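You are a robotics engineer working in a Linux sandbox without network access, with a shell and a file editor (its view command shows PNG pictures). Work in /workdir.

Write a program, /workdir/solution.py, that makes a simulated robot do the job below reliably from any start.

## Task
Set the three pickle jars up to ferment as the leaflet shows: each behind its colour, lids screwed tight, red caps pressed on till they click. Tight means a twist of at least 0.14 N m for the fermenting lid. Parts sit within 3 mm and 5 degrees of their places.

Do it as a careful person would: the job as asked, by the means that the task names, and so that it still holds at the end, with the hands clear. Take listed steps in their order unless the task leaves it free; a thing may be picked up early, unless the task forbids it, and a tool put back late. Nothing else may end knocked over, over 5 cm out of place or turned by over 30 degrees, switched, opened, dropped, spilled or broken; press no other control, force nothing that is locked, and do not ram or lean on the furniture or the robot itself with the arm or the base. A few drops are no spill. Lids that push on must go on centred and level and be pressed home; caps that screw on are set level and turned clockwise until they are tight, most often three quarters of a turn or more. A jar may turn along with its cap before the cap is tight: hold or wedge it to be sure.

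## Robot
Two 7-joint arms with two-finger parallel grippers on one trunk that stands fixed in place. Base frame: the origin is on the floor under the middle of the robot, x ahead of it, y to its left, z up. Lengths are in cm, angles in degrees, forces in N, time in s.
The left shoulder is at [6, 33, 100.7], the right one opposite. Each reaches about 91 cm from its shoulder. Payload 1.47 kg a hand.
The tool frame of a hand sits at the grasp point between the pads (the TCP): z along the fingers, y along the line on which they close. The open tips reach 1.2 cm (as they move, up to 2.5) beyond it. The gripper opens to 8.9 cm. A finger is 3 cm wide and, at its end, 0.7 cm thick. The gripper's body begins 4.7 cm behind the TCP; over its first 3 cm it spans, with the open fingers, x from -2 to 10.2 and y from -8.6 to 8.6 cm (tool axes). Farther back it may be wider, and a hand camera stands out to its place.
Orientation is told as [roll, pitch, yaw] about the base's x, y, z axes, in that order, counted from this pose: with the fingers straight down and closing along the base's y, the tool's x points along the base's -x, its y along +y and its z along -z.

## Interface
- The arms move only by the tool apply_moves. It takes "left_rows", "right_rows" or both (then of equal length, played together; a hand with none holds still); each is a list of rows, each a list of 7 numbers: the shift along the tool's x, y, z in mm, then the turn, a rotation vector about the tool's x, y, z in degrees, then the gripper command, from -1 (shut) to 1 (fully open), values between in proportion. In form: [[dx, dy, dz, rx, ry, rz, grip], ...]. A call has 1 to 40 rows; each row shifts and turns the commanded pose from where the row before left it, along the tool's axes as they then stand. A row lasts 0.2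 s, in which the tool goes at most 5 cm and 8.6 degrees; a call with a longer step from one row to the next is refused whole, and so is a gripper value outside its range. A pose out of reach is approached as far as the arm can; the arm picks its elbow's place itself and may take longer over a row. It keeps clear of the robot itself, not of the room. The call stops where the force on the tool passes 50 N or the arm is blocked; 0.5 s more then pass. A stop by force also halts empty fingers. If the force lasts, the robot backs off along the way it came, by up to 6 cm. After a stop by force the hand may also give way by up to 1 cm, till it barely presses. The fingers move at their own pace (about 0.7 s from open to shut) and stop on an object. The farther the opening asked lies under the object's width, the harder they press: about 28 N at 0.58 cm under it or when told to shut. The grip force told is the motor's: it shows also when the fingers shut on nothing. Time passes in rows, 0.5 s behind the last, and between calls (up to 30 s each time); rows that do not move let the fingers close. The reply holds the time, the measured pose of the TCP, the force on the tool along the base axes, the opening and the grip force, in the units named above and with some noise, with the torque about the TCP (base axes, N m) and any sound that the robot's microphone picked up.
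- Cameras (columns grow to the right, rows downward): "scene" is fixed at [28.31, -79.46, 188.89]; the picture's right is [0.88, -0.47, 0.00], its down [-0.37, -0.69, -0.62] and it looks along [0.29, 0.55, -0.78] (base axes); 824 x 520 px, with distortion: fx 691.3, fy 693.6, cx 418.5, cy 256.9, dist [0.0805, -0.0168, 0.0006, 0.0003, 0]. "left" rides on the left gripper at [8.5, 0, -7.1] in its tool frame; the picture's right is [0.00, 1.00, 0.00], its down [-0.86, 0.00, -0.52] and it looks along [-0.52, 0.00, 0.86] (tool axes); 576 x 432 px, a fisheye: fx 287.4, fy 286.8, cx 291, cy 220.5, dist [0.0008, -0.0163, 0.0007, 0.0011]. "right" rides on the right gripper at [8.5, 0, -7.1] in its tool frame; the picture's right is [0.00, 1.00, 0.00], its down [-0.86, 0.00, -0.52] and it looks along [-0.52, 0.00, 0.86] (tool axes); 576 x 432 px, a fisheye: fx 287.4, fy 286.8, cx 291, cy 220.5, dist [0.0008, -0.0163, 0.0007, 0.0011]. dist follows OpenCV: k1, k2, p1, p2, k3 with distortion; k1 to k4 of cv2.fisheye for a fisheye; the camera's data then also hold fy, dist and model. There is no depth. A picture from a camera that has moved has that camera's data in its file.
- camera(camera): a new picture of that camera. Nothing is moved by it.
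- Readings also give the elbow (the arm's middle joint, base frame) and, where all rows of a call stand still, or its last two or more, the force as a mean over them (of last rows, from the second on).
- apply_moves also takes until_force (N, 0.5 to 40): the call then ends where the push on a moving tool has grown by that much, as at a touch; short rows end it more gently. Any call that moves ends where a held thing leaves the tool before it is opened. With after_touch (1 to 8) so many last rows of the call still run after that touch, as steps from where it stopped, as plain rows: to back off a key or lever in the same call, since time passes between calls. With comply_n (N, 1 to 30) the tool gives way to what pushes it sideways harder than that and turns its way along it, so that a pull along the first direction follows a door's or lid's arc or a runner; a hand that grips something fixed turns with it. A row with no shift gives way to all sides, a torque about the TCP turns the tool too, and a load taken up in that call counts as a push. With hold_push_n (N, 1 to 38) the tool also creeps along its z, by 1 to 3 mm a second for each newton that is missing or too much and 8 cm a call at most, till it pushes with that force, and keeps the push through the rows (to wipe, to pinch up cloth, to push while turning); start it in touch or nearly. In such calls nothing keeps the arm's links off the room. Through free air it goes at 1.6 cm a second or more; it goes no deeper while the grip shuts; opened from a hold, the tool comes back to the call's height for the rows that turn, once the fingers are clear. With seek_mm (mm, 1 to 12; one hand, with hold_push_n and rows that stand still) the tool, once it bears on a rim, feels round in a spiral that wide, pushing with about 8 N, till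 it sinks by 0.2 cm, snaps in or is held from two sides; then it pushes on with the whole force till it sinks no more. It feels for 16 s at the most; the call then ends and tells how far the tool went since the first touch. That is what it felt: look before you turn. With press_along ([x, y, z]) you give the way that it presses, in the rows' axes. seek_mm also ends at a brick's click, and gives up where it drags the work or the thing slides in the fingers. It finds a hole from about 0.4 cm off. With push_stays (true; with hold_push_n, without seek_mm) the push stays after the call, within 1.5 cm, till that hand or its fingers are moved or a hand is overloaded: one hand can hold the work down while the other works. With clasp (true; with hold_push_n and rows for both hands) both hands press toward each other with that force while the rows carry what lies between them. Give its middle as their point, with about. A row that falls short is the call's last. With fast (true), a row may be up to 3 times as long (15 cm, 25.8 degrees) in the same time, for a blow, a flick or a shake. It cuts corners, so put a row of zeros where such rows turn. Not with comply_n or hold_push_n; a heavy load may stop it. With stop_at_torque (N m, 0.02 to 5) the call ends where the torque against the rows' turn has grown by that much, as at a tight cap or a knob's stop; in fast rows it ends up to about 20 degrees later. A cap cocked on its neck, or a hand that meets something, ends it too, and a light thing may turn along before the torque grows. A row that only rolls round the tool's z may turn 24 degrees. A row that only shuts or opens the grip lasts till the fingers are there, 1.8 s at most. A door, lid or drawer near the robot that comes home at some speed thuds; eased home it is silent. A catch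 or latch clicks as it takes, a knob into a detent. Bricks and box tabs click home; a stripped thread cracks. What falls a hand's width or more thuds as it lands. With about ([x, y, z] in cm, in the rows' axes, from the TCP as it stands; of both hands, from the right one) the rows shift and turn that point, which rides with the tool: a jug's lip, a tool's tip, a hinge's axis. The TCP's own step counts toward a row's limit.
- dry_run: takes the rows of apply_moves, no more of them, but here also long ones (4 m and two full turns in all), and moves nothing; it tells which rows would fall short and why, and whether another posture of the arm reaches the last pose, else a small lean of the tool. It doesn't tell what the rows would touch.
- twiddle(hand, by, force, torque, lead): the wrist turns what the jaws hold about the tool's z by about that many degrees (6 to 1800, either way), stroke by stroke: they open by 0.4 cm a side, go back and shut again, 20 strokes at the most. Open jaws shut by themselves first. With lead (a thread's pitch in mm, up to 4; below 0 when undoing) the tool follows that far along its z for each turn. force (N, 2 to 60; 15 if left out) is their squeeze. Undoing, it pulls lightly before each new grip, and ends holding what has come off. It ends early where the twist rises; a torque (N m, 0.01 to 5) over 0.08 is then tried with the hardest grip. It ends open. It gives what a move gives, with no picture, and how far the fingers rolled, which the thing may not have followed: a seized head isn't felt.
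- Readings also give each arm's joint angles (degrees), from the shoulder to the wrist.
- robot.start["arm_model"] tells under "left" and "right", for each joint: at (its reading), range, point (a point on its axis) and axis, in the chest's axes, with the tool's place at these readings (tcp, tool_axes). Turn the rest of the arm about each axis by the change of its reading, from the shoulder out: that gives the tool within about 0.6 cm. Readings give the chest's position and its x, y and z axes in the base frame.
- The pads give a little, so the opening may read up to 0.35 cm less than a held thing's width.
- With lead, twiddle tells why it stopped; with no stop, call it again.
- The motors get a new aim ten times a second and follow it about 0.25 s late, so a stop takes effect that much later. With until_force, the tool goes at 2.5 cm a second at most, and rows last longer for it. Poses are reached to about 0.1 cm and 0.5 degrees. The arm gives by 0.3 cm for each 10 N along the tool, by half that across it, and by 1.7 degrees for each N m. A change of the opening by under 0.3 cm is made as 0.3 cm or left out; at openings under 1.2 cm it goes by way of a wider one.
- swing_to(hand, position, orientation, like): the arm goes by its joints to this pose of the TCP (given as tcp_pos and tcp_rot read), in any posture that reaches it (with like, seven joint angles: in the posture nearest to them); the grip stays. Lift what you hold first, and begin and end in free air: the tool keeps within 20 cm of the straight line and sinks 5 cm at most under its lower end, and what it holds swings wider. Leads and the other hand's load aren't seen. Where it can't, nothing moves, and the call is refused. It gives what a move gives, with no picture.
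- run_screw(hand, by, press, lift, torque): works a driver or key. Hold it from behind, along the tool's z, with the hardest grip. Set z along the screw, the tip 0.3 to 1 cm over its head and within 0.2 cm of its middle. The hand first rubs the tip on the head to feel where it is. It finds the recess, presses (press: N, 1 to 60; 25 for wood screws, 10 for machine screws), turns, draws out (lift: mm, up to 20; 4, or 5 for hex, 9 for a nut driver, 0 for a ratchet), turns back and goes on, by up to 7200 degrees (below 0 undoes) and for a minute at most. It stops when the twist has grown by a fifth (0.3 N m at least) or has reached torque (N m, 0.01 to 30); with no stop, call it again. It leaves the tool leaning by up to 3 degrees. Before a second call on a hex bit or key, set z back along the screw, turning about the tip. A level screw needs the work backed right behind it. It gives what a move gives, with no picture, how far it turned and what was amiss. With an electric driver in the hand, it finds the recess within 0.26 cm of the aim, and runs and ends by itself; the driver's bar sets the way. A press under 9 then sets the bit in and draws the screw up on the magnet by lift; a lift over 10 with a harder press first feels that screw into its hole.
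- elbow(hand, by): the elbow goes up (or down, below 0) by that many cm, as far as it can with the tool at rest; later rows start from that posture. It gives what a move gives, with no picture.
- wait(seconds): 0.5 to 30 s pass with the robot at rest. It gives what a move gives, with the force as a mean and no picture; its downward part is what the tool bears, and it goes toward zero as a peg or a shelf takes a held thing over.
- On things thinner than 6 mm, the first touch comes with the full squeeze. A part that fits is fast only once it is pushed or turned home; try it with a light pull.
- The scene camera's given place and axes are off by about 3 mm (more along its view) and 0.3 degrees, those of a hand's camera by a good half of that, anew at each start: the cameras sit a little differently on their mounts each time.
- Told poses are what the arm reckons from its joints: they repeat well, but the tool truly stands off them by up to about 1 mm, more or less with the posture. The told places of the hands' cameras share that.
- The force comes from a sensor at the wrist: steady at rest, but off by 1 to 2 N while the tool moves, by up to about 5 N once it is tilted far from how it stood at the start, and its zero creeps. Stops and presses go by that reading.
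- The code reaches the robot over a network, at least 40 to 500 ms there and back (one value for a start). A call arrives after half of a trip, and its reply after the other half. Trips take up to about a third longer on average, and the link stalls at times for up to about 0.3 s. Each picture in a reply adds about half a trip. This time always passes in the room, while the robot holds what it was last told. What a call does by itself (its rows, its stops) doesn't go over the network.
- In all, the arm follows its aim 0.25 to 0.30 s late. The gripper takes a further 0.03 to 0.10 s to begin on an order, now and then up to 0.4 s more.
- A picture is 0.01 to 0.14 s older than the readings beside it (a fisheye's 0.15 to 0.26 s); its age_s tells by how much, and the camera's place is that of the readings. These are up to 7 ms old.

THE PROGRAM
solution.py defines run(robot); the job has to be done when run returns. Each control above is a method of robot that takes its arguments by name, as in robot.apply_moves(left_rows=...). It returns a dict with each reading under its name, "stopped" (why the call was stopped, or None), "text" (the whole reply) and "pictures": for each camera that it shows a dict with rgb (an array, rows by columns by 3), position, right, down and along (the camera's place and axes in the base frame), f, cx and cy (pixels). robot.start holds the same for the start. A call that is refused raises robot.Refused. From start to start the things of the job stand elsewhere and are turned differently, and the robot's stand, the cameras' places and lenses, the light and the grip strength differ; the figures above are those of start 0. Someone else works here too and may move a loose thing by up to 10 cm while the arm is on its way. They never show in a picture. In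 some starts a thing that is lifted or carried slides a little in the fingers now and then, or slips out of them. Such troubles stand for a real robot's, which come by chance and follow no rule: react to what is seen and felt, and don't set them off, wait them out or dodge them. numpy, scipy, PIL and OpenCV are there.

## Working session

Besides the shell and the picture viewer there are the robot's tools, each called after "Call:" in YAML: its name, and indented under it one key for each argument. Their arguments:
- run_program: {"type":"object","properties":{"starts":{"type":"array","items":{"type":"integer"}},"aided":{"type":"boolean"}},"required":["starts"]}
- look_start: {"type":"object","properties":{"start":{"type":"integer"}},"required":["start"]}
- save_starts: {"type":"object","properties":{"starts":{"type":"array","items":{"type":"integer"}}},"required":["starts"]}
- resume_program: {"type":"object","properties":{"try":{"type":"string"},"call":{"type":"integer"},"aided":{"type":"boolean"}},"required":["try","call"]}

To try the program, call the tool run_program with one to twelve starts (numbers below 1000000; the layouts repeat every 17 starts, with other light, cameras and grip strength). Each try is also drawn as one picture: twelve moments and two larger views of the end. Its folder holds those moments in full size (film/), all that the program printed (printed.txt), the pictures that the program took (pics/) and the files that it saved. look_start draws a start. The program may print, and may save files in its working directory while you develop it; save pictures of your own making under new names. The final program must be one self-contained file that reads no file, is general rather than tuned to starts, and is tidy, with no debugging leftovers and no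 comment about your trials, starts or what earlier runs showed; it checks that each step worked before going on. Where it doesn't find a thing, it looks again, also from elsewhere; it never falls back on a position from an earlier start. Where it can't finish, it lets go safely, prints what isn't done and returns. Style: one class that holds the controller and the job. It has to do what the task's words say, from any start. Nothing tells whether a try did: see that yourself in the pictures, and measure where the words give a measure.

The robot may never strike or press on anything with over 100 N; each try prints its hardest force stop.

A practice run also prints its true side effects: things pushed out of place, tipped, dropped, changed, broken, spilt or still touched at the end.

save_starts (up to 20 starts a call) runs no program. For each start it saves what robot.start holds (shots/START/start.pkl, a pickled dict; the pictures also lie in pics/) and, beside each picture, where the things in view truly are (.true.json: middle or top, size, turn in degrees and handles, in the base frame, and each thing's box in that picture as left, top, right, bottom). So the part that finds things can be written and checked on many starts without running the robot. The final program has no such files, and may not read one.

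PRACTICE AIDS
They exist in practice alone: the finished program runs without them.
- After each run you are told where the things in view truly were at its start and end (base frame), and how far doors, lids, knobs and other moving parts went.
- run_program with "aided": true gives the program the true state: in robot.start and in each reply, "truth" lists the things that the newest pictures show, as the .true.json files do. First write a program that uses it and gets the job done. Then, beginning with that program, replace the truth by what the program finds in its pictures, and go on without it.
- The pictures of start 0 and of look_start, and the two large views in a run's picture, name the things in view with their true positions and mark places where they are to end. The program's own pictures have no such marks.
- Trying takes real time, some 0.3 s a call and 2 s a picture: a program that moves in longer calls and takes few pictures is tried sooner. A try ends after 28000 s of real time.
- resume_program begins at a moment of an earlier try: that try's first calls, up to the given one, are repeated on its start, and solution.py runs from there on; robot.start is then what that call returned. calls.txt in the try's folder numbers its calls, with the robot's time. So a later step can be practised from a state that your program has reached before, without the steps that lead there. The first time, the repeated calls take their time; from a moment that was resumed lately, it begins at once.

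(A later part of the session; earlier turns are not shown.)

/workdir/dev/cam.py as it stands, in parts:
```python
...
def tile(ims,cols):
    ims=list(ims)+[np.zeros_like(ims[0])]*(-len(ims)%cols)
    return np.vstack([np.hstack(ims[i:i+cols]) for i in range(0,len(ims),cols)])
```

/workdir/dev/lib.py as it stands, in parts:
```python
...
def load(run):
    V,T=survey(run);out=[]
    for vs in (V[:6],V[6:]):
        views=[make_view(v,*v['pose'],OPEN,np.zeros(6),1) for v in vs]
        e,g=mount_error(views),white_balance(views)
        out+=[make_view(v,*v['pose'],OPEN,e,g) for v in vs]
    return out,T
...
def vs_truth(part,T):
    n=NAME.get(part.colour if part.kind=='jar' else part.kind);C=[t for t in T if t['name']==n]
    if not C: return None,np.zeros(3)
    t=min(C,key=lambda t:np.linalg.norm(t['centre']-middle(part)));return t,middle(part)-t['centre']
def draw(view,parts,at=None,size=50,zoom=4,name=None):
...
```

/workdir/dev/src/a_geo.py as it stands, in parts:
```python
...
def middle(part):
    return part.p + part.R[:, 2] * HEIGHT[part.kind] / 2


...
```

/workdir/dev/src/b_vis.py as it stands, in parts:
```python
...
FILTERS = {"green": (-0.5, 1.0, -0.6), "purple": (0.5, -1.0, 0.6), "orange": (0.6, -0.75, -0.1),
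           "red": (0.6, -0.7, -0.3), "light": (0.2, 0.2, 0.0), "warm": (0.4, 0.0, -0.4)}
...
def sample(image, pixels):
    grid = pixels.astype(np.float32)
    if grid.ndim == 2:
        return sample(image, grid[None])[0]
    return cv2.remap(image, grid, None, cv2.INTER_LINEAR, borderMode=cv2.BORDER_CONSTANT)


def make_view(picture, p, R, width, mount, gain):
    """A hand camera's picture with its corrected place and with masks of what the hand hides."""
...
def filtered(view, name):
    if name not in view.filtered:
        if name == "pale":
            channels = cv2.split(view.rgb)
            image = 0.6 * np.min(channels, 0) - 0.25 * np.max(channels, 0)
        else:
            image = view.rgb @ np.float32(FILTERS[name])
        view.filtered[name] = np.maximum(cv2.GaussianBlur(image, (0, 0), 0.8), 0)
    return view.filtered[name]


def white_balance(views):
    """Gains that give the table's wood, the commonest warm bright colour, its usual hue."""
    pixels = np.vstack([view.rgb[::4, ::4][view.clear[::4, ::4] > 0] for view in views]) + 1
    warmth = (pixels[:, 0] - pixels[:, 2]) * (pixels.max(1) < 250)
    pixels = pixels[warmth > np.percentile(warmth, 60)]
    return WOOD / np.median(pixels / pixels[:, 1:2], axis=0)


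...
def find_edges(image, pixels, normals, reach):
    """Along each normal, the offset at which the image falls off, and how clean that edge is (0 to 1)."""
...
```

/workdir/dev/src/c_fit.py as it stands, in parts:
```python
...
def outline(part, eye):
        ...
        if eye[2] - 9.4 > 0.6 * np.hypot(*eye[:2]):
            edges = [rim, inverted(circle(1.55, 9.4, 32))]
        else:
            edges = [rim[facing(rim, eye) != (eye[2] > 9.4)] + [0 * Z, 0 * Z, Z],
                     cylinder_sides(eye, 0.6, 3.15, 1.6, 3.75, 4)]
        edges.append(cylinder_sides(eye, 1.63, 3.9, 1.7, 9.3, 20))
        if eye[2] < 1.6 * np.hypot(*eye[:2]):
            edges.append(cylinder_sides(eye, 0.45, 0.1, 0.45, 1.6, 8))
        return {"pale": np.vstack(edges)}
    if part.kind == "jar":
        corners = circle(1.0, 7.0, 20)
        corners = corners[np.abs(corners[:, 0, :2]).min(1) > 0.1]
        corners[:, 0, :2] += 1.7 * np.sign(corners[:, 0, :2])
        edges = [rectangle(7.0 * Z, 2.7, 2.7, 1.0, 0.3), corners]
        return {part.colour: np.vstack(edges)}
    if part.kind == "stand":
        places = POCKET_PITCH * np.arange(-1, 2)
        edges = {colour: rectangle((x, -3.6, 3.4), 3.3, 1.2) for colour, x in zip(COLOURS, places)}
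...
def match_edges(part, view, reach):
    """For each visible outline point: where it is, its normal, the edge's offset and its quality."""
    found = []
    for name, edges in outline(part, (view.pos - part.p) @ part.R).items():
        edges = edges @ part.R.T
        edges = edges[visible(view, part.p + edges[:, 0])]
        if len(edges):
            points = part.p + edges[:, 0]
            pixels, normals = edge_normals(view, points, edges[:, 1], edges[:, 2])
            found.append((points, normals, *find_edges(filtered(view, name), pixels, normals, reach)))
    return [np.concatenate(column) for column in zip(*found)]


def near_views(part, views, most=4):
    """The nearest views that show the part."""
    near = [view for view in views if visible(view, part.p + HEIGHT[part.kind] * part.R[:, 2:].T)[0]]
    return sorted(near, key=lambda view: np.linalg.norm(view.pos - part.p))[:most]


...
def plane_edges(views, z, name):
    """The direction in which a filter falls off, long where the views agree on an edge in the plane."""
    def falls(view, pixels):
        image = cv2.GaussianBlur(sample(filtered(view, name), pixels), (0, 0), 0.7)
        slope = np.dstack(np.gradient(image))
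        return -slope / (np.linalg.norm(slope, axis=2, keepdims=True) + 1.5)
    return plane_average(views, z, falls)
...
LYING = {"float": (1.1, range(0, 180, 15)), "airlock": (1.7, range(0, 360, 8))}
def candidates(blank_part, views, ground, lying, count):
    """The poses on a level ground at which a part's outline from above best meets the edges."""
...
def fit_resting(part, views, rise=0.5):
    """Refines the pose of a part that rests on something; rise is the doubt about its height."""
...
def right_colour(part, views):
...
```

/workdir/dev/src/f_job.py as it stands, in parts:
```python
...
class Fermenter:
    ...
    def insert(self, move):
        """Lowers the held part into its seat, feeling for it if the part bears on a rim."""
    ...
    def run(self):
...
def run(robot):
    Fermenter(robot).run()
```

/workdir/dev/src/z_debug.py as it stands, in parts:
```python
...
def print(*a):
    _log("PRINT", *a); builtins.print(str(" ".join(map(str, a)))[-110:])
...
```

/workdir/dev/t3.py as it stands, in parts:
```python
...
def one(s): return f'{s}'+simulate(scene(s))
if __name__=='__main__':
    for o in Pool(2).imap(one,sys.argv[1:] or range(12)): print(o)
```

```bash
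cd /workdir; sed -n 1,62p runs/010_start12/log.txt | cut -c1-230; cat runs/010_start12/pics/007_right.json | head -c 600; ls runs/010_start12/pics | grep png | wc -l;  grep -c camera runs/010_start12/calls.txt
```

```text
  .1 t4 sw l0 [ 47.92  48.01 105.96] [-0.1, 10.0, -160.0] F [0.0, 0.3, 0.3] T [-0.02, 0.01, -0.01] w 8.88 q [-1, -15, -17, 120, -6, 65, 5]  
  .2 t8 sw r0 [ 48.02 -48.07 105.99] [0.0, 10.2, 160.0] F [0.0, 0.1, -0.3] T [-0.03, 0.0, -0.01] w 8.88 q [-18, -15, -1, 120, 0, 65, 1]  
  .3 t12 ap r18 [ 76.41 -39.91  96.33] [-0.2, 20.0, 179.9] F [-0.1, 0.3, 0.1] T [-0.04, 0.0, -0.01] w 8.88 q [-10, 34, 5, 78, 0, 49, -6]  
  .4 t13 ap r2 [ 76.44 -40.05  96.42] [0.3, 19.7, -179.9] F [-0.2, 0.6, -0.4] T [-0.09, -0.05, -0.03] w 8.88 q [-9, 34, 4, 78, -1, 49, -6]  
  .6 t16 ap r13 [ 76.44 -22.05  96.42] [0.3, 19.7, -179.9] F [0.0, 0.3, 0.0] T [-0.04, 0.0, -0.02] w 8.88 q [7, 35, 4, 75, -7, 51, 13]  
  .8 t20 ap r13 [76.37 -4.04 96.37] [0.3, 19.7, 180.0] F [-0.3, 0.1, -0.3] T [-0.02, -0.06, -0.01] w 8.88 q [24, 52, 2, 46, -11, 64, 28]  
  .10 t24 ap r15 [53.25 -4.05 95.95] [0.0, 24.8, -179.9] F [-0.2, 0.5, -0.3] T [-0.07, -0.03, -0.04] w 8.88 q [33, 4, 2, 121, -24, 37, 52]  
  .12 t27 ap r13 [ 53.26 -22.05  96.02] [0.0, 24.9, 179.9] F [-0.1, 0.2, -0.3] T [-0.03, -0.02, -0.02] w 8.88 q [24, -11, -9, 138, -16, 29, 27]  
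  .14 t30 ap r13 [ 53.21 -40.09  96.07] [0.1, 24.9, -179.9] F [-0.2, 0.7, 0.2] T [-0.1, -0.01, -0.05] w 8.88 q [19, -14, -28, 140, -5, 27, -6]  
  .15 t32 ap r2 [ 53.3  -39.95  95.94] [0.1, 24.9, -179.9] F [-0.5, 0.4, -0.3] T [-0.07, -0.09, -0.03] w 8.88 q [19, -14, -28, 140, -5, 27, -6]  
  .17 t35 ap r13 [ 48.03 -47.93 106.03] [-0.1, 10.1, 160.0] F [0.1, 0.4, -0.2] T [-0.06, 0.02, -0.02] w 8.88 q [11, -16, -27, 120, -9, 66, 7]  
  .18 t37 sw r0 [ 48.03 -47.98 105.96] [-0.1, 10.1, 160.1] F [-0.1, 0.4, -0.2] T [-0.06, -0.02, -0.01] w 8.88 q [-19, -14, -1, 120, 0, 65, 0]  
  .19 t43 ap l29 [76.5  49.94 96.49] [0.1, 20.1, -179.8] F [0.4, 0.0, 0.3] T [0.03, 0.07, 0.01] w 8.88 q [-6, 39, -14, 70, 17, 54, -23]  
  .21 t46 ap l13 [76.53 31.96 96.56] [0.1, 20.1, -179.8] F [-0.1, 0.3, 0.8] T [0.0, 0.02, 0.0] w 8.88 q [12, 33, -14, 79, 10, 49, -4]  
  .22 t48 ap l2 [76.4  32.   96.39] [0.1, 20.0, 179.7] F [0.3, 0.3, 0.8] T [-0.01, 0.08, -0.01] w 8.88 q [11, 33, -14, 79, 10, 48, -5]  
  .24 t51 ap l13 [76.38 13.94 96.36] [0.1, 20.0, 179.7] F [-0.1, 0.0, 0.1] T [0.02, -0.01, 0.0] w 8.88 q [26, 40, -14, 68, 4, 53, 14]  
  .26 t55 ap l15 [53.25 14.06 95.93] [-0.2, 24.9, 179.6] F [0.0, 0.0, 0.3] T [0.04, 0.01, 0.01] w 8.88 q [43, -5, -19, 132, -23, 32, 41]  
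  .28 t58 ap l13 [53.25 32.06 95.92] [-0.3, 25.0, 179.6] F [0.1, 0.1, 0.5] T [0.03, 0.04, 0.0] w 8.88 q [36, -16, -35, 141, -20, 28, 16]  
  .30 t62 ap l13 [53.34 50.08 95.93] [-0.1, 25.2, 179.6] F [0.0, 0.1, 0.5] T [0.03, 0.02, 0.0] w 8.88 q [42, -15, -63, 135, -7, 29, -18]  
SCENE [5, 7, 9, 11, 13, 16, 20, 23, 25, 27, 29, 31] {'purple': 0, 'orange': 0, 'green': 0} 
    stand [68.74  6.08 75.74] 0.78   
    leaflet [ 90.5  -23.67  74.54] 0.81   
    mat [67.36 37.06 74.54] 0.63   
    mat [ 68.58 -21.87  74.54] 0.62   
    rack [ 77.1  -21.87  76.05] 0.86   
    purplejar [75.1  29.3  80.07] 0.65  True 
    orangejar [71.23 47.29 79.94] 0.49  True 
    greenjar [73.16 38.29 80.04] 0.53  True 
    lid [59.56 44.78 76.29] 0.85   
    lid [62.47 36.49 76.31] 0.85   
    lid [63.45 26.78 76.32] 0.85   
    cap [ 61.13 -29.39  75.67] 0.75   
    cap [ 61.12 -21.88  75.67] 0.74   
    cap [ 61.13 -14.37  75.67] 0.74   
    float [52.64 -2.14 75.85] 0.69   
    float [ 68.66 -21.87  76.76] 0.67   
    float [ 73.48 -33.31  76.8 ] 0.66   
    airlock [ 54.4  -22.69  78.62] 0.58   
    airlock [79.24  0.01 78.79] 0.37  
  .32 t79 ap l11 [ 48.03  48.07 105.98] [0.0, 10.1, -160.1] F [0.1, 0.1, 0.2] T [0.0, 0.01, 0.0] w 8.88 q [28, -20, -41, 119, -16, 67, 13]  
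  .33 t81 sw l0 [ 47.96  47.99 105.99] [0.1, 10.1, -160.1] F [-0.1, -0.1, 0.4] T [0.02, 0.0, 0.0] w 8.88 q [2, -16, -19, 120, -6, 65, 5]  
  .34 t86 ap r22 [ 86.56 -40.12  95.39] [0.1, 31.7, 179.7] F [-0.1, 0.7, -0.4] T [-0.09, -0.04, -0.07] w 8.88 q [-8, 52, 4, 54, -1, 42, -5]  
  .35 t87 ap r2 [ 86.47 -39.96  95.5 ] [-0.1, 32.4, -179.9] F [-0.1, 0.4, -0.1] T [-0.06, -0.02, -0.04] w 8.88 q [-8, 51, 5, 56, 0, 41, -6]  
  .37 t90 ap r13 [ 86.4  -21.97  95.51] [-0.1, 32.4, -179.9] F [-0.3, 0.3, -0.5] T [-0.04, -0.07, -0.03] w 8.88 q [9, 53, -1, 52, -6, 42, 12]  
  .38 t91 ap r2 [ 86.55 -22.05  95.45] [0.1, 31.7, -179.8] F [-0.3, 0.0, -0.3] T [0.0, -0.06, -0.01] w 8.88 q [9, 54, -1, 50, -6, 44, 12]  
  .40 t94 ap r13 [ 86.43 -13.03  95.42] [0.1, 31.8, -179.8] F [0.3, 0.7, -0.2] T [-0.09, 0.03, -0.06] w 8.88 q [16, 71, -3, 20, -7, 58, 18]  {'right hand out of reach, approached as far as the ': 'row 7 (row 7: the arm is stretche
PRINT Starting over from a new look: the right hand fell short of its goal
  .41 t94 ap r1 [ 86.44 -13.06  95.43] [0.1, 31.8, -179.8] F [-0.2, 0.7, 0.2] T [-0.08, 0.0, -0.06] w 8.88 q [16, 71, -3, 20, -7, 58, 18]  
  .42 t96 ap r5 [ 86.31 -13.05  96.21] [0.1, 31.8, -179.8] F [-0.2, 0.2, -0.2] T [-0.03, -0.05, -0.03] w 8.88 q [17, 69, -3, 22, -6, 58, 18]  {'right hand out of reach, approached as far as the ': 'row 2 (row 2: the arm is stretch
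  .43 t102 ap r30 [ 48.05 -57.31 102.93] [0.2, 9.9, 160.6] F [0.0, 0.6, -0.2] T [-0.1, 0.0, -0.03] w 8.88 q [-7, -7, -23, 116, -1, 60, -10]  
  .44 t104 ap r5 [ 48.   -47.96 106.01] [0.2, 9.9, 160.0] F [-0.1, 0.5, -0.2] T [-0.07, -0.01, -0.03] w 8.88 q [-3, -15, -14, 119, -5, 65, 4]  
  .45 t105 sw r0 [ 48.04 -47.94 106.01] [0.2, 9.9, 160.1] F [0.1, 0.8, -0.6] T [-0.1, 0.01, -0.03] w 8.88 q [-19, -14, 0, 119, 0, 65, 1]  
  .46 t110 ap r18 [ 76.39 -40.06  96.49] [-0.4, 20.2, 179.6] F [0.0, 0.3, 0.0] T [-0.04, 0.0, -0.02] w 8.88 q [-10, 33, 5, 78, -1, 49, -6]  
  .47 t110 ap r2 [ 76.45 -40.04  96.47] [0.1, 19.9, -179.7] F [0.2, 0.3, 0.3] T [-0.05, 0.06, -0.03] w 8.88 q [-10, 34, 5, 78, -1, 49, -6]  
  .49 t114 ap r13 [ 76.37 -22.03  96.34] [0.2, 20.0, -179.8] F [0.0, 0.2, -0.1] T [-0.03, 0.01, -0.02] w 8.88 q [7, 35, 4, 76, -8, 50, 14]  
  .51 t117 ap r13 [76.3  -4.05 96.28] [0.1, 20.0, -179.9] F [-0.5, 0.4, -0.3] T [-0.05, -0.09, -0.04] w 8.88 q [23, 51, 3, 48, -12, 63, 28]  
  .52 t118 ap r2 [76.49 -4.02 96.38] [0.1, 19.9, -179.9] F [-0.1, 0.2, 0.1] T [-0.04, -0.01, -0.02] w 8.88 q [23, 52, 3, 47, -12, 64, 28]  
  .54 t122 ap r15 [53.34 -4.07 95.98] [0.2, 24.9, -179.6] F [-0.2, 0.1, 0.1] T [-0.01, -0.01, -0.02] w 8.88 q [33, 4, 2, 120, -24, 37, 52]  
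  .56 t126 ap r13 [ 53.38 -22.01  96.01] [0.3, 25.0, -179.6] F [-0.2, 0.7, -0.1] T [-0.09, -0.02, -0.06] w 8.88 q [23, -10, -9, 138, -16, 29, 26]  
  .58 t129 ap r13 [ 53.4  -39.99  96.13] [0.4, 25.0, -179.6] F [-0.1, 0.5, -0.3] T [-0.07, -0.03, -0.04] w 8.88 q [18, -14, -28, 140, -5, 27, -6]  
  .59 t130 ap r2 [ 53.25 -40.03  95.92] [-0.4, 24.8, 179.6] F [0.2, 0.3, -0.2] T [-0.04, 0.01, -0.03] w 8.88 q [19, -14, -28, 140, -4, 27, -6]  
  .61 t134 ap r13 [ 48.   -48.06 105.93] [-0.2, 9.8, 159.8] F [0.2, 0.8, 0.0] T [-0.12, 0.04, -0.04] w 8.88 q [10, -16, -26, 119, -8, 66, 7]  
{"position": [82.09, -40.02, 105.78], "right": [-0.0026, -1.0, 0.0053], "down": [-0.9803, 0.0036, 0.1976], "along": [-0.1976, -0.0046, -0.9803], "f": 287.4, "cx": 291.0, "cy": 220.5, "fy": 286.8, "dist": [0.0008, -0.0163, 0.0007, 0.0011], "model": "fisheye", "age_s": 0.227}31
28
```

```bash
cd /workdir; grep -n -A14 "PICK" runs/010_start13/log.txt | head -30 | cut -c1-230
```

```text
39:PICK orangejar [74.78 45.37 79.86] left lean 8 cost 0.9
40-  .30 t80 ap l15 [74.79 45.32 88.62] [0.0, 7.8, -179.6] F [0.2, 0.4, 0.4] T [-0.06, 0.03, -0.02] w 8.88 q [16, 54, -47, 65, 42, 68, -29]  
41-  .31 t80 ap l1 [74.79 45.33 88.63] [-0.1, 7.8, -179.6] F [0.4, 0.4, 0.4] T [-0.05, 0.06, -0.01] w 6.68 q [16, 54, -47, 65, 42, 68, -29]  
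42- fit_resting #32 orangejar [74.7  45.41 79.86] sc 0.63 tilt 0.0 ERR [-0.1   0.01 -0.14] ttilt 0 dyaw -0.4 moved [-0.08  0.04 -0.  ]
43-  .33 t84 ap l15 until=6 [74.75 45.42 82.53] [-0.1, 7.9, 179.5] F [0.2, 0.0, 0.3] T [0.02, 0.04, 0.01] w 6.68 q [16, 58, -46, 69, 46, 62, -32]  
44- fit_resting #34 orangejar [74.72 45.42 79.86] sc 0.32 tilt 0.0 ERR [-0.08  0.02 -0.14] ttilt 0 dyaw -0.4 moved [ 0.02  0.01 -0.01]
45-PRINT Starting over from a new look: the jar is not where it was
46-  .35 t85 ap l1 [74.75 45.42 82.54] [-0.1, 7.9, 179.4] F [0.2, 0.0, 0.2] T [0.01, 0.02, 0.0] w 7.6 q [16, 58, -46, 69, 46, 62, -32]  
47-  .36 t87 ap l5 [74.72 45.37 86.53] [-0.1, 7.9, 179.4] F [0.3, 0.3, 0.2] T [-0.03, 0.04, -0.01] w 7.6 q [16, 55, -47, 67, 43, 66, -31]  
48-  .37 t93 ap l28 [ 48.06  47.89 105.93] [0.0, 10.0, -160.1] F [0.5, 0.3, 0.5] T [-0.05, 0.1, -0.01] w 7.6 q [92, 30, -125, 118, 28, 71, -22]  
49-  .38 t94 ap l2 [ 48.    48.03 106.06] [0.0, 10.0, -160.1] F [0.1, 0.4, 0.3] T [-0.06, 0.02, -0.01] w 7.6 q [92, 30, -125, 118, 28, 72, -22]  
50-  .39 t97 sw l0 [ 47.96  47.97 106.03] [0.0, 9.9, -159.9] F [-0.2, -0.3, 0.3] T [0.03, -0.01, 0.0] w 7.6 q [2, -15, -19, 119, -6, 65, 5]  
51-  .40 t102 ap r18 [ 76.36 -40.05  96.41] [0.0, 19.9, 179.9] F [-0.3, -0.2, 0.2] T [0.05, -0.03, 0.03] w 8.88 q [-10, 33, 5, 78, -1, 49, -6]  
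52-  .42 t105 ap r13 [ 76.37 -22.03  96.37] [0.1, 19.9, 179.9] F [0.0, -0.3, 0.0] T [0.08, 0.01, 0.03] w 8.88 q [7, 35, 4, 76, -7, 50, 14]  
53-  .44 t108 ap r13 [76.38 -3.98 96.44] [0.0, 19.9, -179.7] F [0.1, -0.2, -0.4] T [0.06, 0.0, 0.03] w 8.88 q [23, 51, 3, 48, -11, 63, 28]  
--
87:PICK purplejar [74.8  27.02 80.03] left lean 8 cost 0.9
88-  .67 t168 ap l19 [74.81 27.01 88.85] [-0.2, 8.1, 179.6] F [0.1, 0.1, -0.1] T [-0.01, 0.01, 0.0] w 8.88 q [33, 51, -46, 70, 37, 65, -13]  
89-  .68 t169 ap l1 [74.81 27.02 88.86] [-0.2, 8.2, 179.6] F [-0.1, 0.3, 0.0] T [-0.05, -0.01, -0.01] w 6.68 q [33, 51, -46, 70, 37, 65, -13]  
90- fit_resting #69 purplejar [74.76 27.05 80.03] sc 0.54 tilt 0.0 ERR [-0.04  0.05  0.03] ttilt 0 dyaw -0.2 moved [-0.04  0.02 -0.01]
91-  .70 t173 ap l15 until=6 [74.82 27.03 82.72] [-0.2, 8.1, 179.6] F [-0.2, -0.3, 0.2] T [0.05, -0.02, 0.01] w 6.68 q [32, 55, -43, 73, 39, 58, -14]  
92- fit_resting #71 purplejar [74.7  27.02 80.01] sc 0.33 tilt 0.0 ERR [-0.1   0.02  0.01] ttilt 0 dyaw 0.0 moved [-0.06 -0.02 -0.01]
93-PRINT Starting over from a new look: the jar is not where it was
94-  .72 t174 ap l1 [74.82 27.04 82.73] [-0.2, 8.1, 179.6] F [-0.3, -0.3, 0.4] T [0.04, -0.03, 0.0] w 7.6 q [32, 55, -43, 73, 39, 58, -14]  
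95-  .73 t176 ap l5 [74.87 27.07 86.78] [-0.2, 8.2, 179.6] F [0.2, -0.3, 0.1] T [0.04, 0.04, 0.0] w 7.6 q [33, 52, -45, 71, 38, 63, -14]  
96-  .74 t183 ap l34 [ 48.13  47.98 105.94] [-0.3, 10.2, -160.1] F [-0.1, -0.3, 0.4] T [0.04, 0.0, 0.01] w 7.6 q [97, 26, -128, 119, 24, 69, -19]  
97-  .75 t184 ap l2 [ 48.02  48.05 106.06] [0.1, 9.8, -160.0] F [0.2, -0.6, 0.1] T [0.09, 0.04, 0.01] w 7.6 q [97, 26, -128, 118, 24, 70, -19]  
98-  .76 t188 sw l0 [ 48.    48.   106.05] [-0.2, 9.9, -160.1] F [-0.2, 0.0, 0.3] T [0.0, -0.01, 0.0] w 7.6 q [2, -15, -19, 119, -6, 66, 5]  
99-PRINT Not done: the jar at purple is not in place.
100-PRINT Not done: the jar at orange is not in place.
```

```bash
cd /workdir; export OMP_NUM_THREADS=1 OPENBLAS_NUM_THREADS=1; cat > dev/looks.py <<'E'
# looks.py size zoom cols run n1 n2 ... : overlays of the fits made on pictures n
import sys; sys.path.insert(0,'dev')
from lib import *
def looks(run):
    shots,L=pickle.load(open(f'runs/{run}/looks.pkl','rb'))
    files=sorted([f for f in glob.glob(f'runs/{run}/pics/*.png') if '/000_' not in f],key=lambda f:int(os.path.basename(f).split('_')[0]))
    calls=[int(l.split()[0]) for l in open(f'runs/{run}/calls.txt') if l.split()[-1]=='camera']
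    def view(n):
        pic,*a=shots[n];f=files[pic['k']-max(s[0]['k'] for s in shots.values())-1] if 'k' in pic else files[calls.index(n)]
        assert pic['hand'] in f
        pic=dict(pic,rgb=cv2.imread(f)[...,::-1]);v=make_view(pic,*a);v.n=n;return v
    return view,L
if __name__=='__main__':
    ims=[];size,zoom,cols=int(sys.argv[1]),float(sys.argv[2]),int(sys.argv[3]);name=None
    for a in sys.argv[4:]:
        if '_' in a: view,L=looks(a);continue
        if not a.isdigit(): name=None if a=='rgb' else a;continue
        n=int(a);v=view(n)
        best={}
        for l in L:
            if l[2][-1]==n and (l[0] not in best or l[1].score>best[l[0]].score): best[l[0]]=l[1]
        P=list(best.values())
        im=draw(v,P,at=None if P else v.p+v.R@[0,0,3],size=size,zoom=zoom,name=name);cv2.putText(im,a,(4,16),0,.6,(255,255,0),2);ims.append(im)
    cv2.imwrite('dev/a.png',tile(ims,cols))
E
python3 dev/looks.py 130 1.6 4 010_start13 32 34 69 71 orange 32 34 purple 69 71
python3 - <<'E'
import sys; sys.path.insert(0,'dev')
from looks import *
import json
T=json.load(open(glob.glob('shots/12/pics/*scene*.true.json')[0]))
T=T if isinstance(T,list) else T
print([ (t['name'],t['centre']) for t in T if 'airlock'==t['name']] if isinstance(T,list) else T.keys())
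view,L=looks('010_start12')
V=[view(n) for n in [5, 7, 9, 11, 13, 16, 20, 23, 25, 27, 29, 31]]
cv2.imwrite('dev/b.png',tile([cv2.resize(np.clip(v.rgb[...,::-1],0,255).astype(np.uint8),None,fx=.8,fy=.8,interpolation=cv2.INTER_AREA) for v in V],4))
E
```

```text
dict_keys(['time_s', 'things'])
```

View /workdir/dev/a.png

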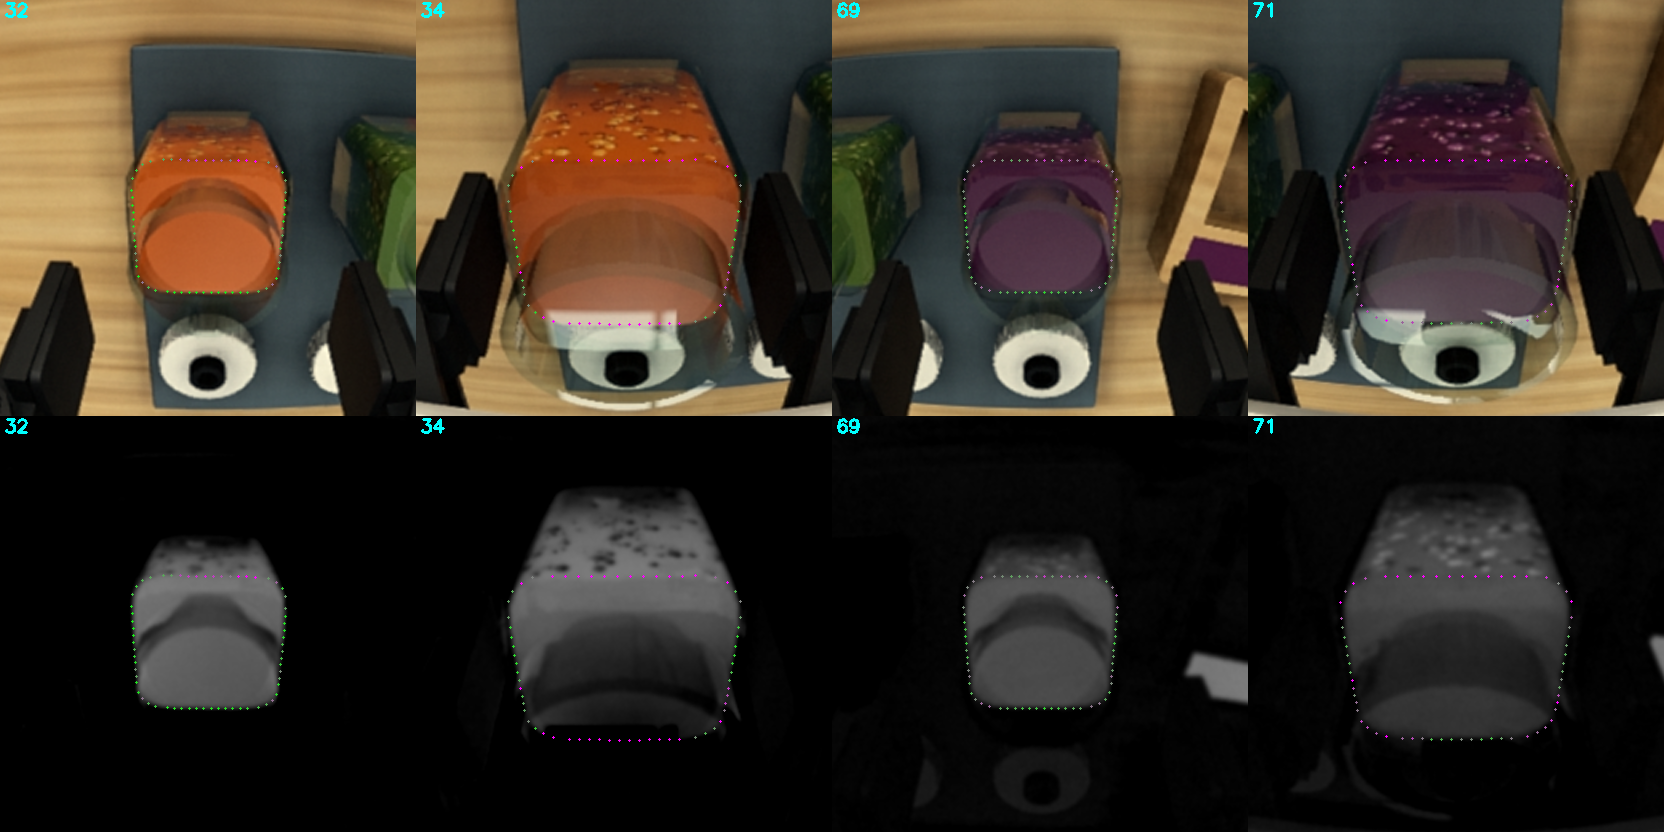

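View /workdir/dev/b.png

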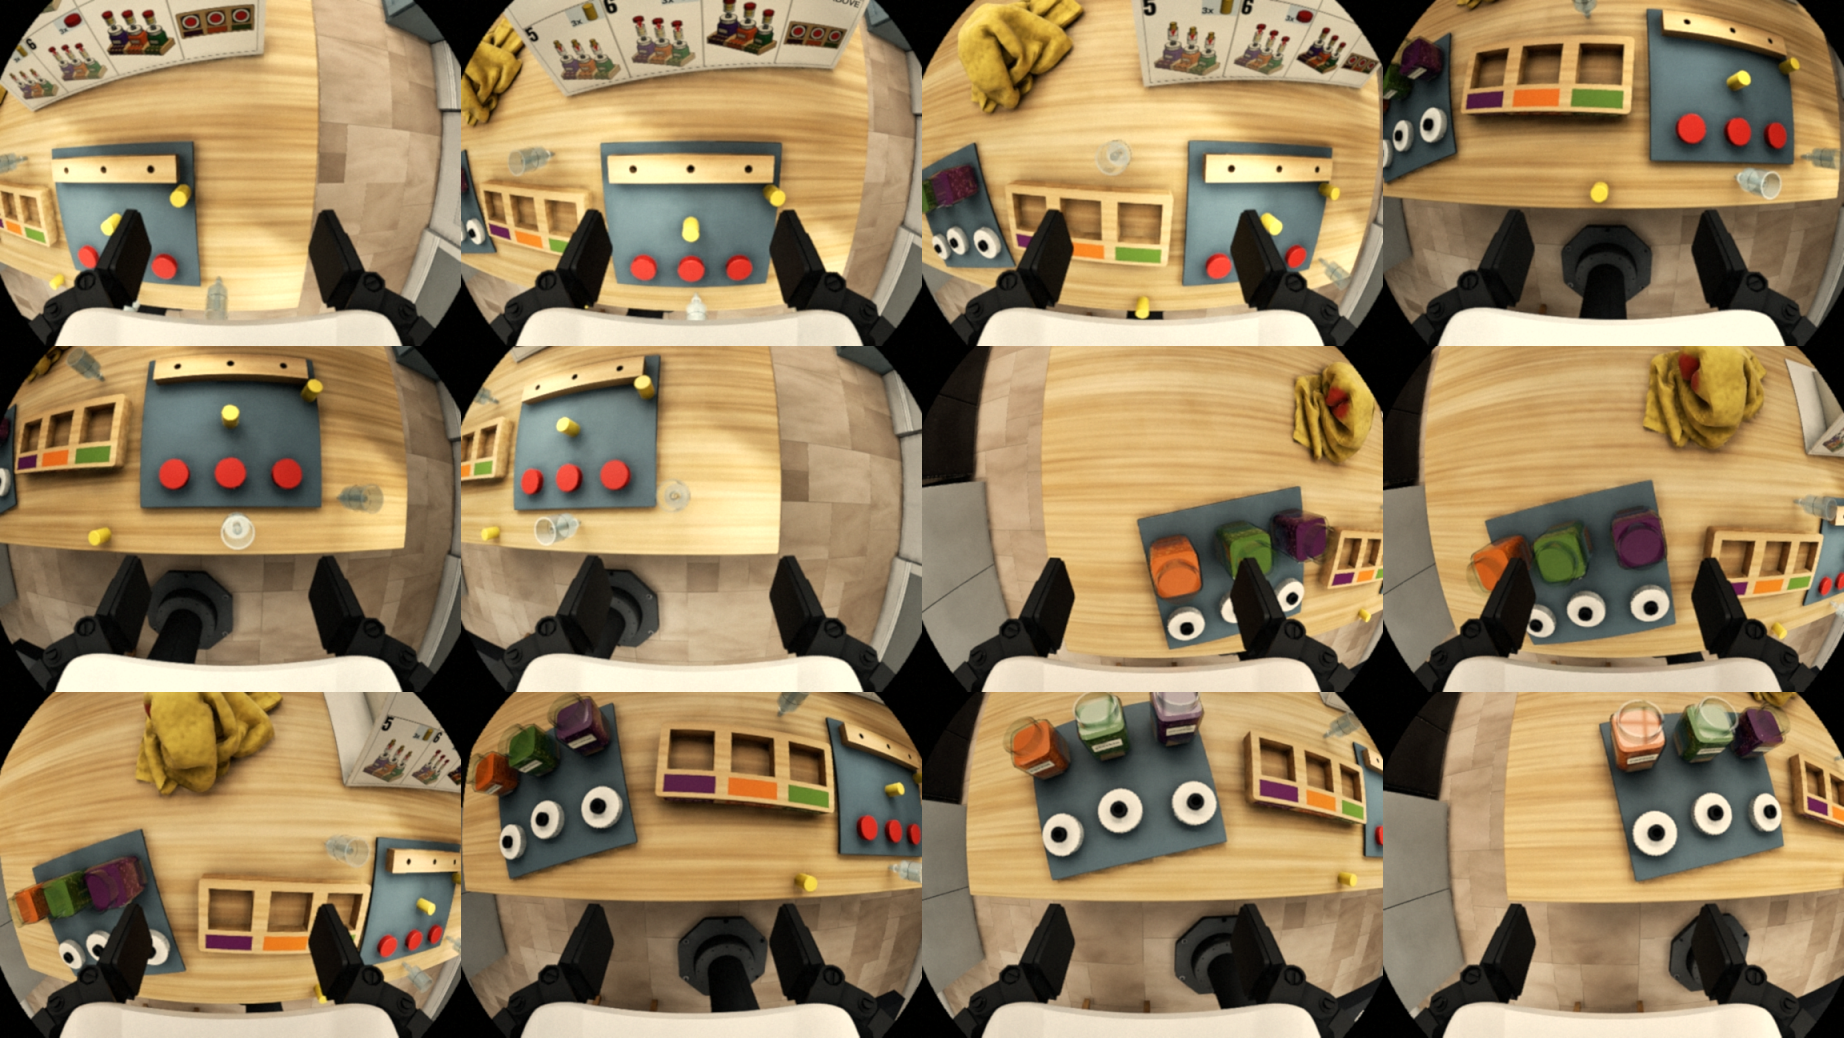

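```bash
cd /workdir; export OMP_NUM_THREADS=1 OPENBLAS_NUM_THREADS=1; python3 - <<'E'
import sys; sys.path.insert(0,'dev')
from looks import *
import json
T=json.load(open(glob.glob('shots/12/pics/*scene*.true.json')[0]))['things']
print(T[0])
view,L=looks('010_start12')
V=[view(n) for n in [5, 7, 9, 11, 13, 16, 20, 23, 25, 27, 29, 31]]
C=candidates(Record(kind='airlock',colour=None),V,74.0,False,12)
ims=[]
for c in C:
    near=near_views(c,V)
    if not near: continue
    f=fit_resting(c,near);print(c.p,f.p,round(f.score,2),right_colour(c,near))
for p in ((57.5,-40.3,74),(79.24,0,74)):
    c=min(C,key=lambda c:np.linalg.norm(c.p-p));near=near_views(c,V);f=fit_resting(c,near)
    ims+=[draw(v,[],at=middle(f),size=40,zoom=3) for v in near]+[draw(v,[f],size=40,zoom=3,name='pale') for v in near]
cv2.imwrite('dev/a.png',tile(ims,8))
E
```

```text
{'name': 'jar stand', 'centre': [68.7, 6.0, 75.7], 'size': [25.0, 11.0, 3.4], 'yaw': -93.0, 'tilt': 0, 'foot_top_z': [74.0, 77.4], 'box': [341, 204, 447, 308]}
[ 54.4 -22.6  74. ] [ 54.4  -22.69  73.92] 0.58 True
[79.2  0.  74. ] [79.24  0.01 74.09] 0.37 True
[59.2 46.2 74. ] [59.58 46.49 73.66] 0.11 False
[ 58. -38.  74.] [ 58.08 -38.    73.88] 0.27 True
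[ 93.6 -41.6  74. ] [ 93.56 -41.55  74.17] 0.12 True
[61.2 35.4 74. ] [60.97 35.25 73.57] 0.07 True
[ 78.  -47.8  74. ] [ 78.05 -47.55  74.09] 0.08 False
[ 95.4 -30.8  74. ] [ 95.85 -30.94  73.69] 0.1 True
[62. 28. 74.] [61.8  28.05 73.2 ] 0.05 True
[59.  41.6 74. ] [59.09 41.38 73.78] 0.08 True
[ 54.  -19.6  74. ] [ 53.93 -19.55  73.94] 0.11 False
[ 90.6 -51.2  74. ] [ 90.63 -50.88  74.16] 0.04 False
```

View /workdir/dev/a.png

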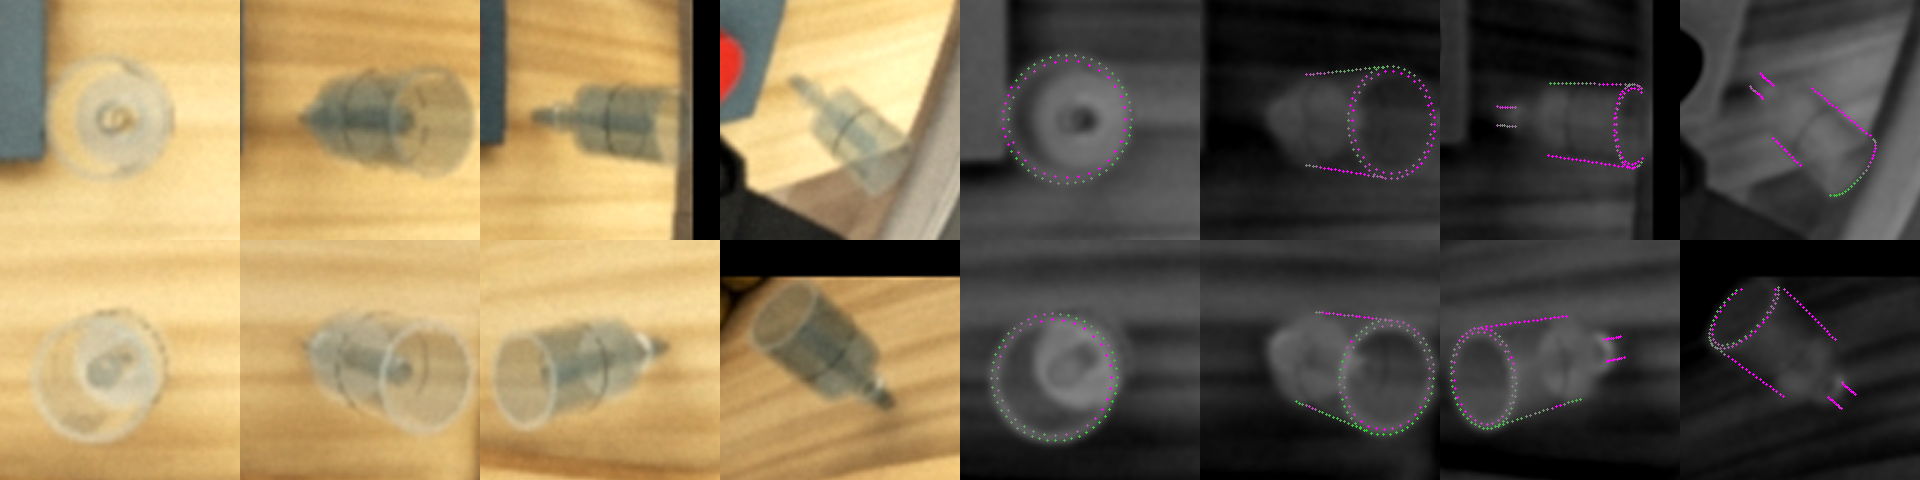

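```bash
cd /workdir; export OMP_NUM_THREADS=1 OPENBLAS_NUM_THREADS=1; ls shots | tr '\n' ' '; cat dev/cam.py | grep -n "def " ; cat > dev/t2.py <<'E'
# true/false scores of one kind over all surveys
import sys,json; sys.path.insert(0,'dev')
from looks import *
from multiprocessing import Pool
cv2.setNumThreads(1)
def survey_of(run):
    if run.startswith('009'): return load(run)
    view,L=looks(run);line=[l for l in open(f'runs/{run}/log.txt') if l.startswith('SCENE')][0]
    V=[view(n) for n in eval(line[6:line.index(']')+1])]
    if os.path.exists(f'runs/{run}/truth0.pkl'): return V,pickle.load(open(f'runs/{run}/truth0.pkl','rb'))
    return V,json.load(open(glob.glob(f"shots/{run.split('start')[1]}/pics/*scene*.true.json")[0]))['things']
def one(run):
    kind=sys.argv[1];V,T=survey_of(run);tr=[];fa=[]
    for lying in (False,True)[:1+(kind in LYING)]:
        for g in (74.0,75.0):
            for c in candidates(Record(kind=kind,colour=None),V,g,lying,12):
                near=near_views(c,V)
                if near and right_colour(c,near) and c.p[0]<88:
                    f=fit_resting(c,near);t,e=vs_truth(f,T)
                    (tr if np.linalg.norm(e)<0.8 else fa).append((round(f.score,2),tuple(t['centre']),middle(f).round(),np.linalg.norm(e[:2])))
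    best={}
    for s,c,*_ in tr: best[c]=max(best.get(c,0),s)
    far=[f for f in fa if f[3]>3.5]
    return f"{run} true {sorted(map(float,best.values()))} false near {max([f[0] for f in fa],default=0)} far {max(far,key=lambda f:f[0])[::2] if far else 0}"
if __name__=='__main__':
    runs=[os.path.basename(r) for a in sys.argv[2:] for r in sorted(glob.glob('runs/'+a+'*'))]
    for o in Pool(2).imap(one,runs): print(o)
E
sed -n '/def survey/,/return/p' dev/cam.py
```

```text
0 1 10 11 12 13 14 15 16 17 18 2 23 25 3 34 35 4 5 6 7 8 9 2:def proj(c,P):
11:def ortho(c,o,u,v,ur,vr,s,step=1,gam=1.):
22:def survey(run):
30:def tile(ims,cols):
def survey(run):
    V=[];T={}
    for i in range(1,14):
        d=pickle.load(open(f'runs/{run}/cam{i:03d}.pkl','rb'))
        for t in d['truth']: T[(t['name'],round(t['centre'][0]),round(t['centre'][1]))]=t
        h,c=list(d['pictures'].items())[0]
        if h!='scene': c['hand']=h;c['pose']=d['pose'][h];V.append(c)
    return V,list(T.values())
```

```bash
cd /workdir; export OMP_NUM_THREADS=1 OPENBLAS_NUM_THREADS=1; time python3 dev/t2.py airlock 009 010
python3 - <<'E'
import sys; sys.path.insert(0,'dev'); from sub import *
sub('b_vis.py','''        if name == "pale":
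            channels = cv2.split(view.rgb)
            image = 0.6 * np.min(channels, 0) - 0.25 * np.max(channels, 0)
''','''        if name == "pale":
            channels = cv2.split(view.rgb)
            image = 0.6 * np.min(channels, 0) - 0.25 * np.max(channels, 0)
        elif name == "cool":
            image = 150 - 1.25 * view.rgb @ np.float32(FILTERS["warm"])
''')
sub('c_fit.py','''        return {"pale": np.vstack(edges)}
    if part.kind == "jar":''','''        return {"glassy": np.vstack(edges)}
    if part.kind == "jar":''')
sub('c_fit.py','''            found.append((points, normals, *find_edges(filtered(view, name), pixels, normals, reach)))
''','''            found.append((points, normals, *through(
                view, name, pixels + 5 * normals, lambda image: find_edges(image, pixels, normals, reach))))
''')
sub('c_fit.py','''    def falls(view, pixels):
        image = cv2.GaussianBlur(sample(filtered(view, name), pixels), (0, 0), 0.7)
        slope = np.dstack(np.gradient(image))
''','''    def falls(view, pixels):
        slope = np.dstack(through(view, name, pixels,
                                  lambda image: np.gradient(cv2.GaussianBlur(sample(image, pixels), (0, 0), 0.7))))
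''')
sub('b_vis.py','''def white_balance(''','''def through(view, name, backdrop, measure):
    """Measures on a filtered picture; glassy things show cool on wood and pale on any other backdrop."""
    if name != "glassy":
        return measure(filtered(view, name))
    return np.where(sample(filtered(view, "warm"), backdrop) > 15,
                    measure(filtered(view, "cool")), measure(filtered(view, "pale")))


def white_balance(''')
E
time python3 dev/t2.py airlock 009 010
```

```text
009_start0 true [0.57, 0.58, 0.59] false near 0.08 far (np.float64(0.08), array([62., 31., 79.]))
009_start1 true [0.47, 0.5, 0.57] false near 0.23 far (np.float64(0.23), array([77., 53., 76.]))
009_start10 true [0.46, 0.5, 0.52] false near 0.41 far (np.float64(0.41), array([ 76., -21.,  77.]))
009_start11 true [0.51, 0.51, 0.77] false near 0.12 far (np.float64(0.12), array([57., 44., 78.]))
009_start2 true [0.47, 0.55, 0.61] false near 0.36 far (np.float64(0.36), array([ 75., -28.,  77.]))
009_start3 true [0.59, 0.61, 0.8] false near 0.53 far (np.float64(0.53), array([ 73., -29.,  77.]))
009_start4 true [0.54, 0.6, 0.62] false near 0.31 far (np.float64(0.31), array([ 61., -20.,  75.]))
009_start5 true [0.49, 0.51, 0.57] false near 0.27 far (np.float64(0.27), array([ 55., -10.,  75.]))
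009_start6 true [0.46, 0.56, 0.58] false near 0.31 far (np.float64(0.31), array([77., -6., 76.]))
009_start7 true [0.53, 0.73, 0.75] false near 0.55 far (np.float64(0.55), array([ 69., -14.,  77.]))
009_start8 true [0.62, 0.62, 0.66] false near 0.18 far (np.float64(0.18), array([ 79., -20.,  79.]))
009_start9 true [0.52, 0.54, 0.58] false near 0.34 far (np.float64(0.34), array([ 61., -12.,  75.]))
010_start12 true [0.27, 0.37, 0.58] false near 0.31 far (np.float64(0.31), array([ 61., -10.,  76.]))
010_start13 true [0.46, 0.5, 0.58] false near 0.31 far (np.float64(0.31), array([ 89., -38.,  76.]))
009_start0 true [0.51, 0.52, 0.53] false near 0.34 far (np.float64(0.34), array([ 64., -16.,  75.]))
009_start1 true [0.45, 0.53, 0.67] false near 0.29 far (np.float64(0.29), array([77., 37., 76.]))
009_start10 true [0.39, 0.47, 0.5] false near 0.28 far (np.float64(0.28), array([ 60., -22.,  76.]))
009_start11 true [0.39, 0.45, 0.59] false near 0.18 far (np.float64(0.18), array([ 60., -14.,  75.]))
009_start2 true [0.46, 0.53, 0.62] false near 0.39 far (np.float64(0.39), array([ 75., -28.,  77.]))
009_start3 true [0.51, 0.53, 0.77] false near 0.55 far (np.float64(0.55), array([ 73., -29.,  77.]))
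009_start4 true [0.49, 0.52, 0.53] false near 0.25 far (np.float64(0.25), array([ 58., -23.,  75.]))
009_start5 true [0.4, 0.47, 0.49] false near 0.27 far (np.float64(0.27), array([55., 29., 75.]))
009_start6 true [0.49, 0.5, 0.66] false near 0.3 far (np.float64(0.3), array([61., -1., 75.]))
009_start7 true [0.47, 0.62, 0.71] false near 0.56 far (np.float64(0.56), array([ 69., -14.,  77.]))
009_start8 true [0.55, 0.56, 0.62] false near 0.31 far (np.float64(0.31), array([56., 35., 76.]))
009_start9 true [0.4, 0.47, 0.51] false near 0.31 far (np.float64(0.31), array([ 61., -12.,  75.]))
010_start12 true [0.42, 0.44, 0.52] false near 0.29 far (np.float64(0.29), array([ 61., -18.,  76.]))
010_start13 true [0.3, 0.38, 0.52] false near 0.27 far (np.float64(0.27), array([58., 45., 75.]))
real	0m21.189s
user	0m41.144s
sys	0m0.292s

real	0m23.765s
user	0m44.022s
sys	0m0.239s
```

```bash
cd /workdir; export OMP_NUM_THREADS=1 OPENBLAS_NUM_THREADS=1; sed -i 's/ false near {max(\[f\[0\] for f in fa\],default=0)} far {max(far,key=lambda f:f\[0\])\[::2\] if far else 0}/ F {max([f[0] for f in far],default=0)}/; s/f\[3\]>3.5/f[3]>5/; s/f"{run} true/f"{run[9:]}/; s/runs): print(o)/runs): print(o,end=" | ")/' dev/t2.py
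cp dev/src/b_vis.py /tmp/b.py
for v in "image = 150 + view.rgb @ np.float32([-0.42, 0, 0.6])" "image = 150 + view.rgb @ np.float32([-0.7, 0.2, 0.75])"; do cp /tmp/b.py dev/src/b_vis.py; python3 - "$v" <<'E'
import sys; sys.path.insert(0,'dev'); from sub import *
sub('b_vis.py','image = 150 - 1.25 * view.rgb @ np.float32(FILTERS["warm"])',sys.argv[1])
E
python3 dev/t2.py airlock 009 010; echo; done
for v in "0.7 * np.min(cv2.split(view.rgb), 0) - 0.45 * np.max(cv2.split(view.rgb), 0) + 100" ; do cp /tmp/b.py dev/src/b_vis.py; python3 - "$v" <<'E'
import sys; sys.path.insert(0,'dev'); from sub import *
sub('b_vis.py','150 - 1.25 * view.rgb @ np.float32(FILTERS["warm"])',sys.argv[1])
sub('b_vis.py','backdrop) > 15','backdrop) > -1')
E
python3 dev/t2.py airlock 009 010; echo; done
```

```text
0 [0.56, 0.57, 0.57] F 0.39 | 1 [0.45, 0.56, 0.62] F 0.26 | 10 [0.45, 0.51, 0.52] F 0.28 | 11 [0.47, 0.5, 0.72] F 0.18 | 2 [0.49, 0.55, 0.64] F 0.21 | 3 [0.58, 0.59, 0.8] F 0.17 | 4 [0.53, 0.58, 0.6] F 0.29 | 5 [0.47, 0.51, 0.56] F 0.24 | 6 [0.55, 0.56, 0.58] F 0.33 | 7 [0.52, 0.71, 0.73] F 0.23 | 8 [0.6, 0.61, 0.67] F 0.28 | 9 [0.48, 0.52, 0.57] F 0.3 | 12 [0.37, 0.42, 0.57] F 0.29 | 13 [0.44, 0.47, 0.56] F 0.29 | 
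0 [0.58, 0.58, 0.59] F 0.4 | 1 [0.45, 0.58, 0.65] F 0.29 | 10 [0.47, 0.53, 0.54] F 0.29 | 11 [0.49, 0.52, 0.74] F 0.11 | 2 [0.52, 0.58, 0.66] F 0.22 | 3 [0.6, 0.6, 0.8] F 0.19 | 4 [0.56, 0.6, 0.63] F 0.3 | 5 [0.49, 0.54, 0.58] F 0.26 | 6 [0.56, 0.58, 0.61] F 0.34 | 7 [0.55, 0.73, 0.73] F 0.33 | 8 [0.62, 0.63, 0.69] F 0.23 | 9 [0.5, 0.55, 0.59] F 0.31 | 12 [0.39, 0.45, 0.6] F 0.31 | 13 [0.45, 0.49, 0.58] F 0.31 | 
0 [0.56, 0.56, 0.57] F 0.35 | 1 [0.42, 0.54, 0.61] F 0.26 | 10 [0.45, 0.51, 0.52] F 0.28 | 11 [0.48, 0.49, 0.74] F 0.27 | 2 [0.5, 0.54, 0.64] F 0.28 | 3 [0.57, 0.59, 0.76] F 0.15 | 4 [0.53, 0.56, 0.6] F 0.27 | 5 [0.48, 0.51, 0.55] F 0.27 | 6 [0.54, 0.56, 0.57] F 0.22 | 7 [0.53, 0.7, 0.71] F 0.3 | 8 [0.59, 0.62, 0.68] F 0.21 | 9 [0.5, 0.53, 0.55] F 0.33 | 12 [0.36, 0.42, 0.58] F 0.3 | 13 [0.45, 0.47, 0.55] F 0.29 | 
```

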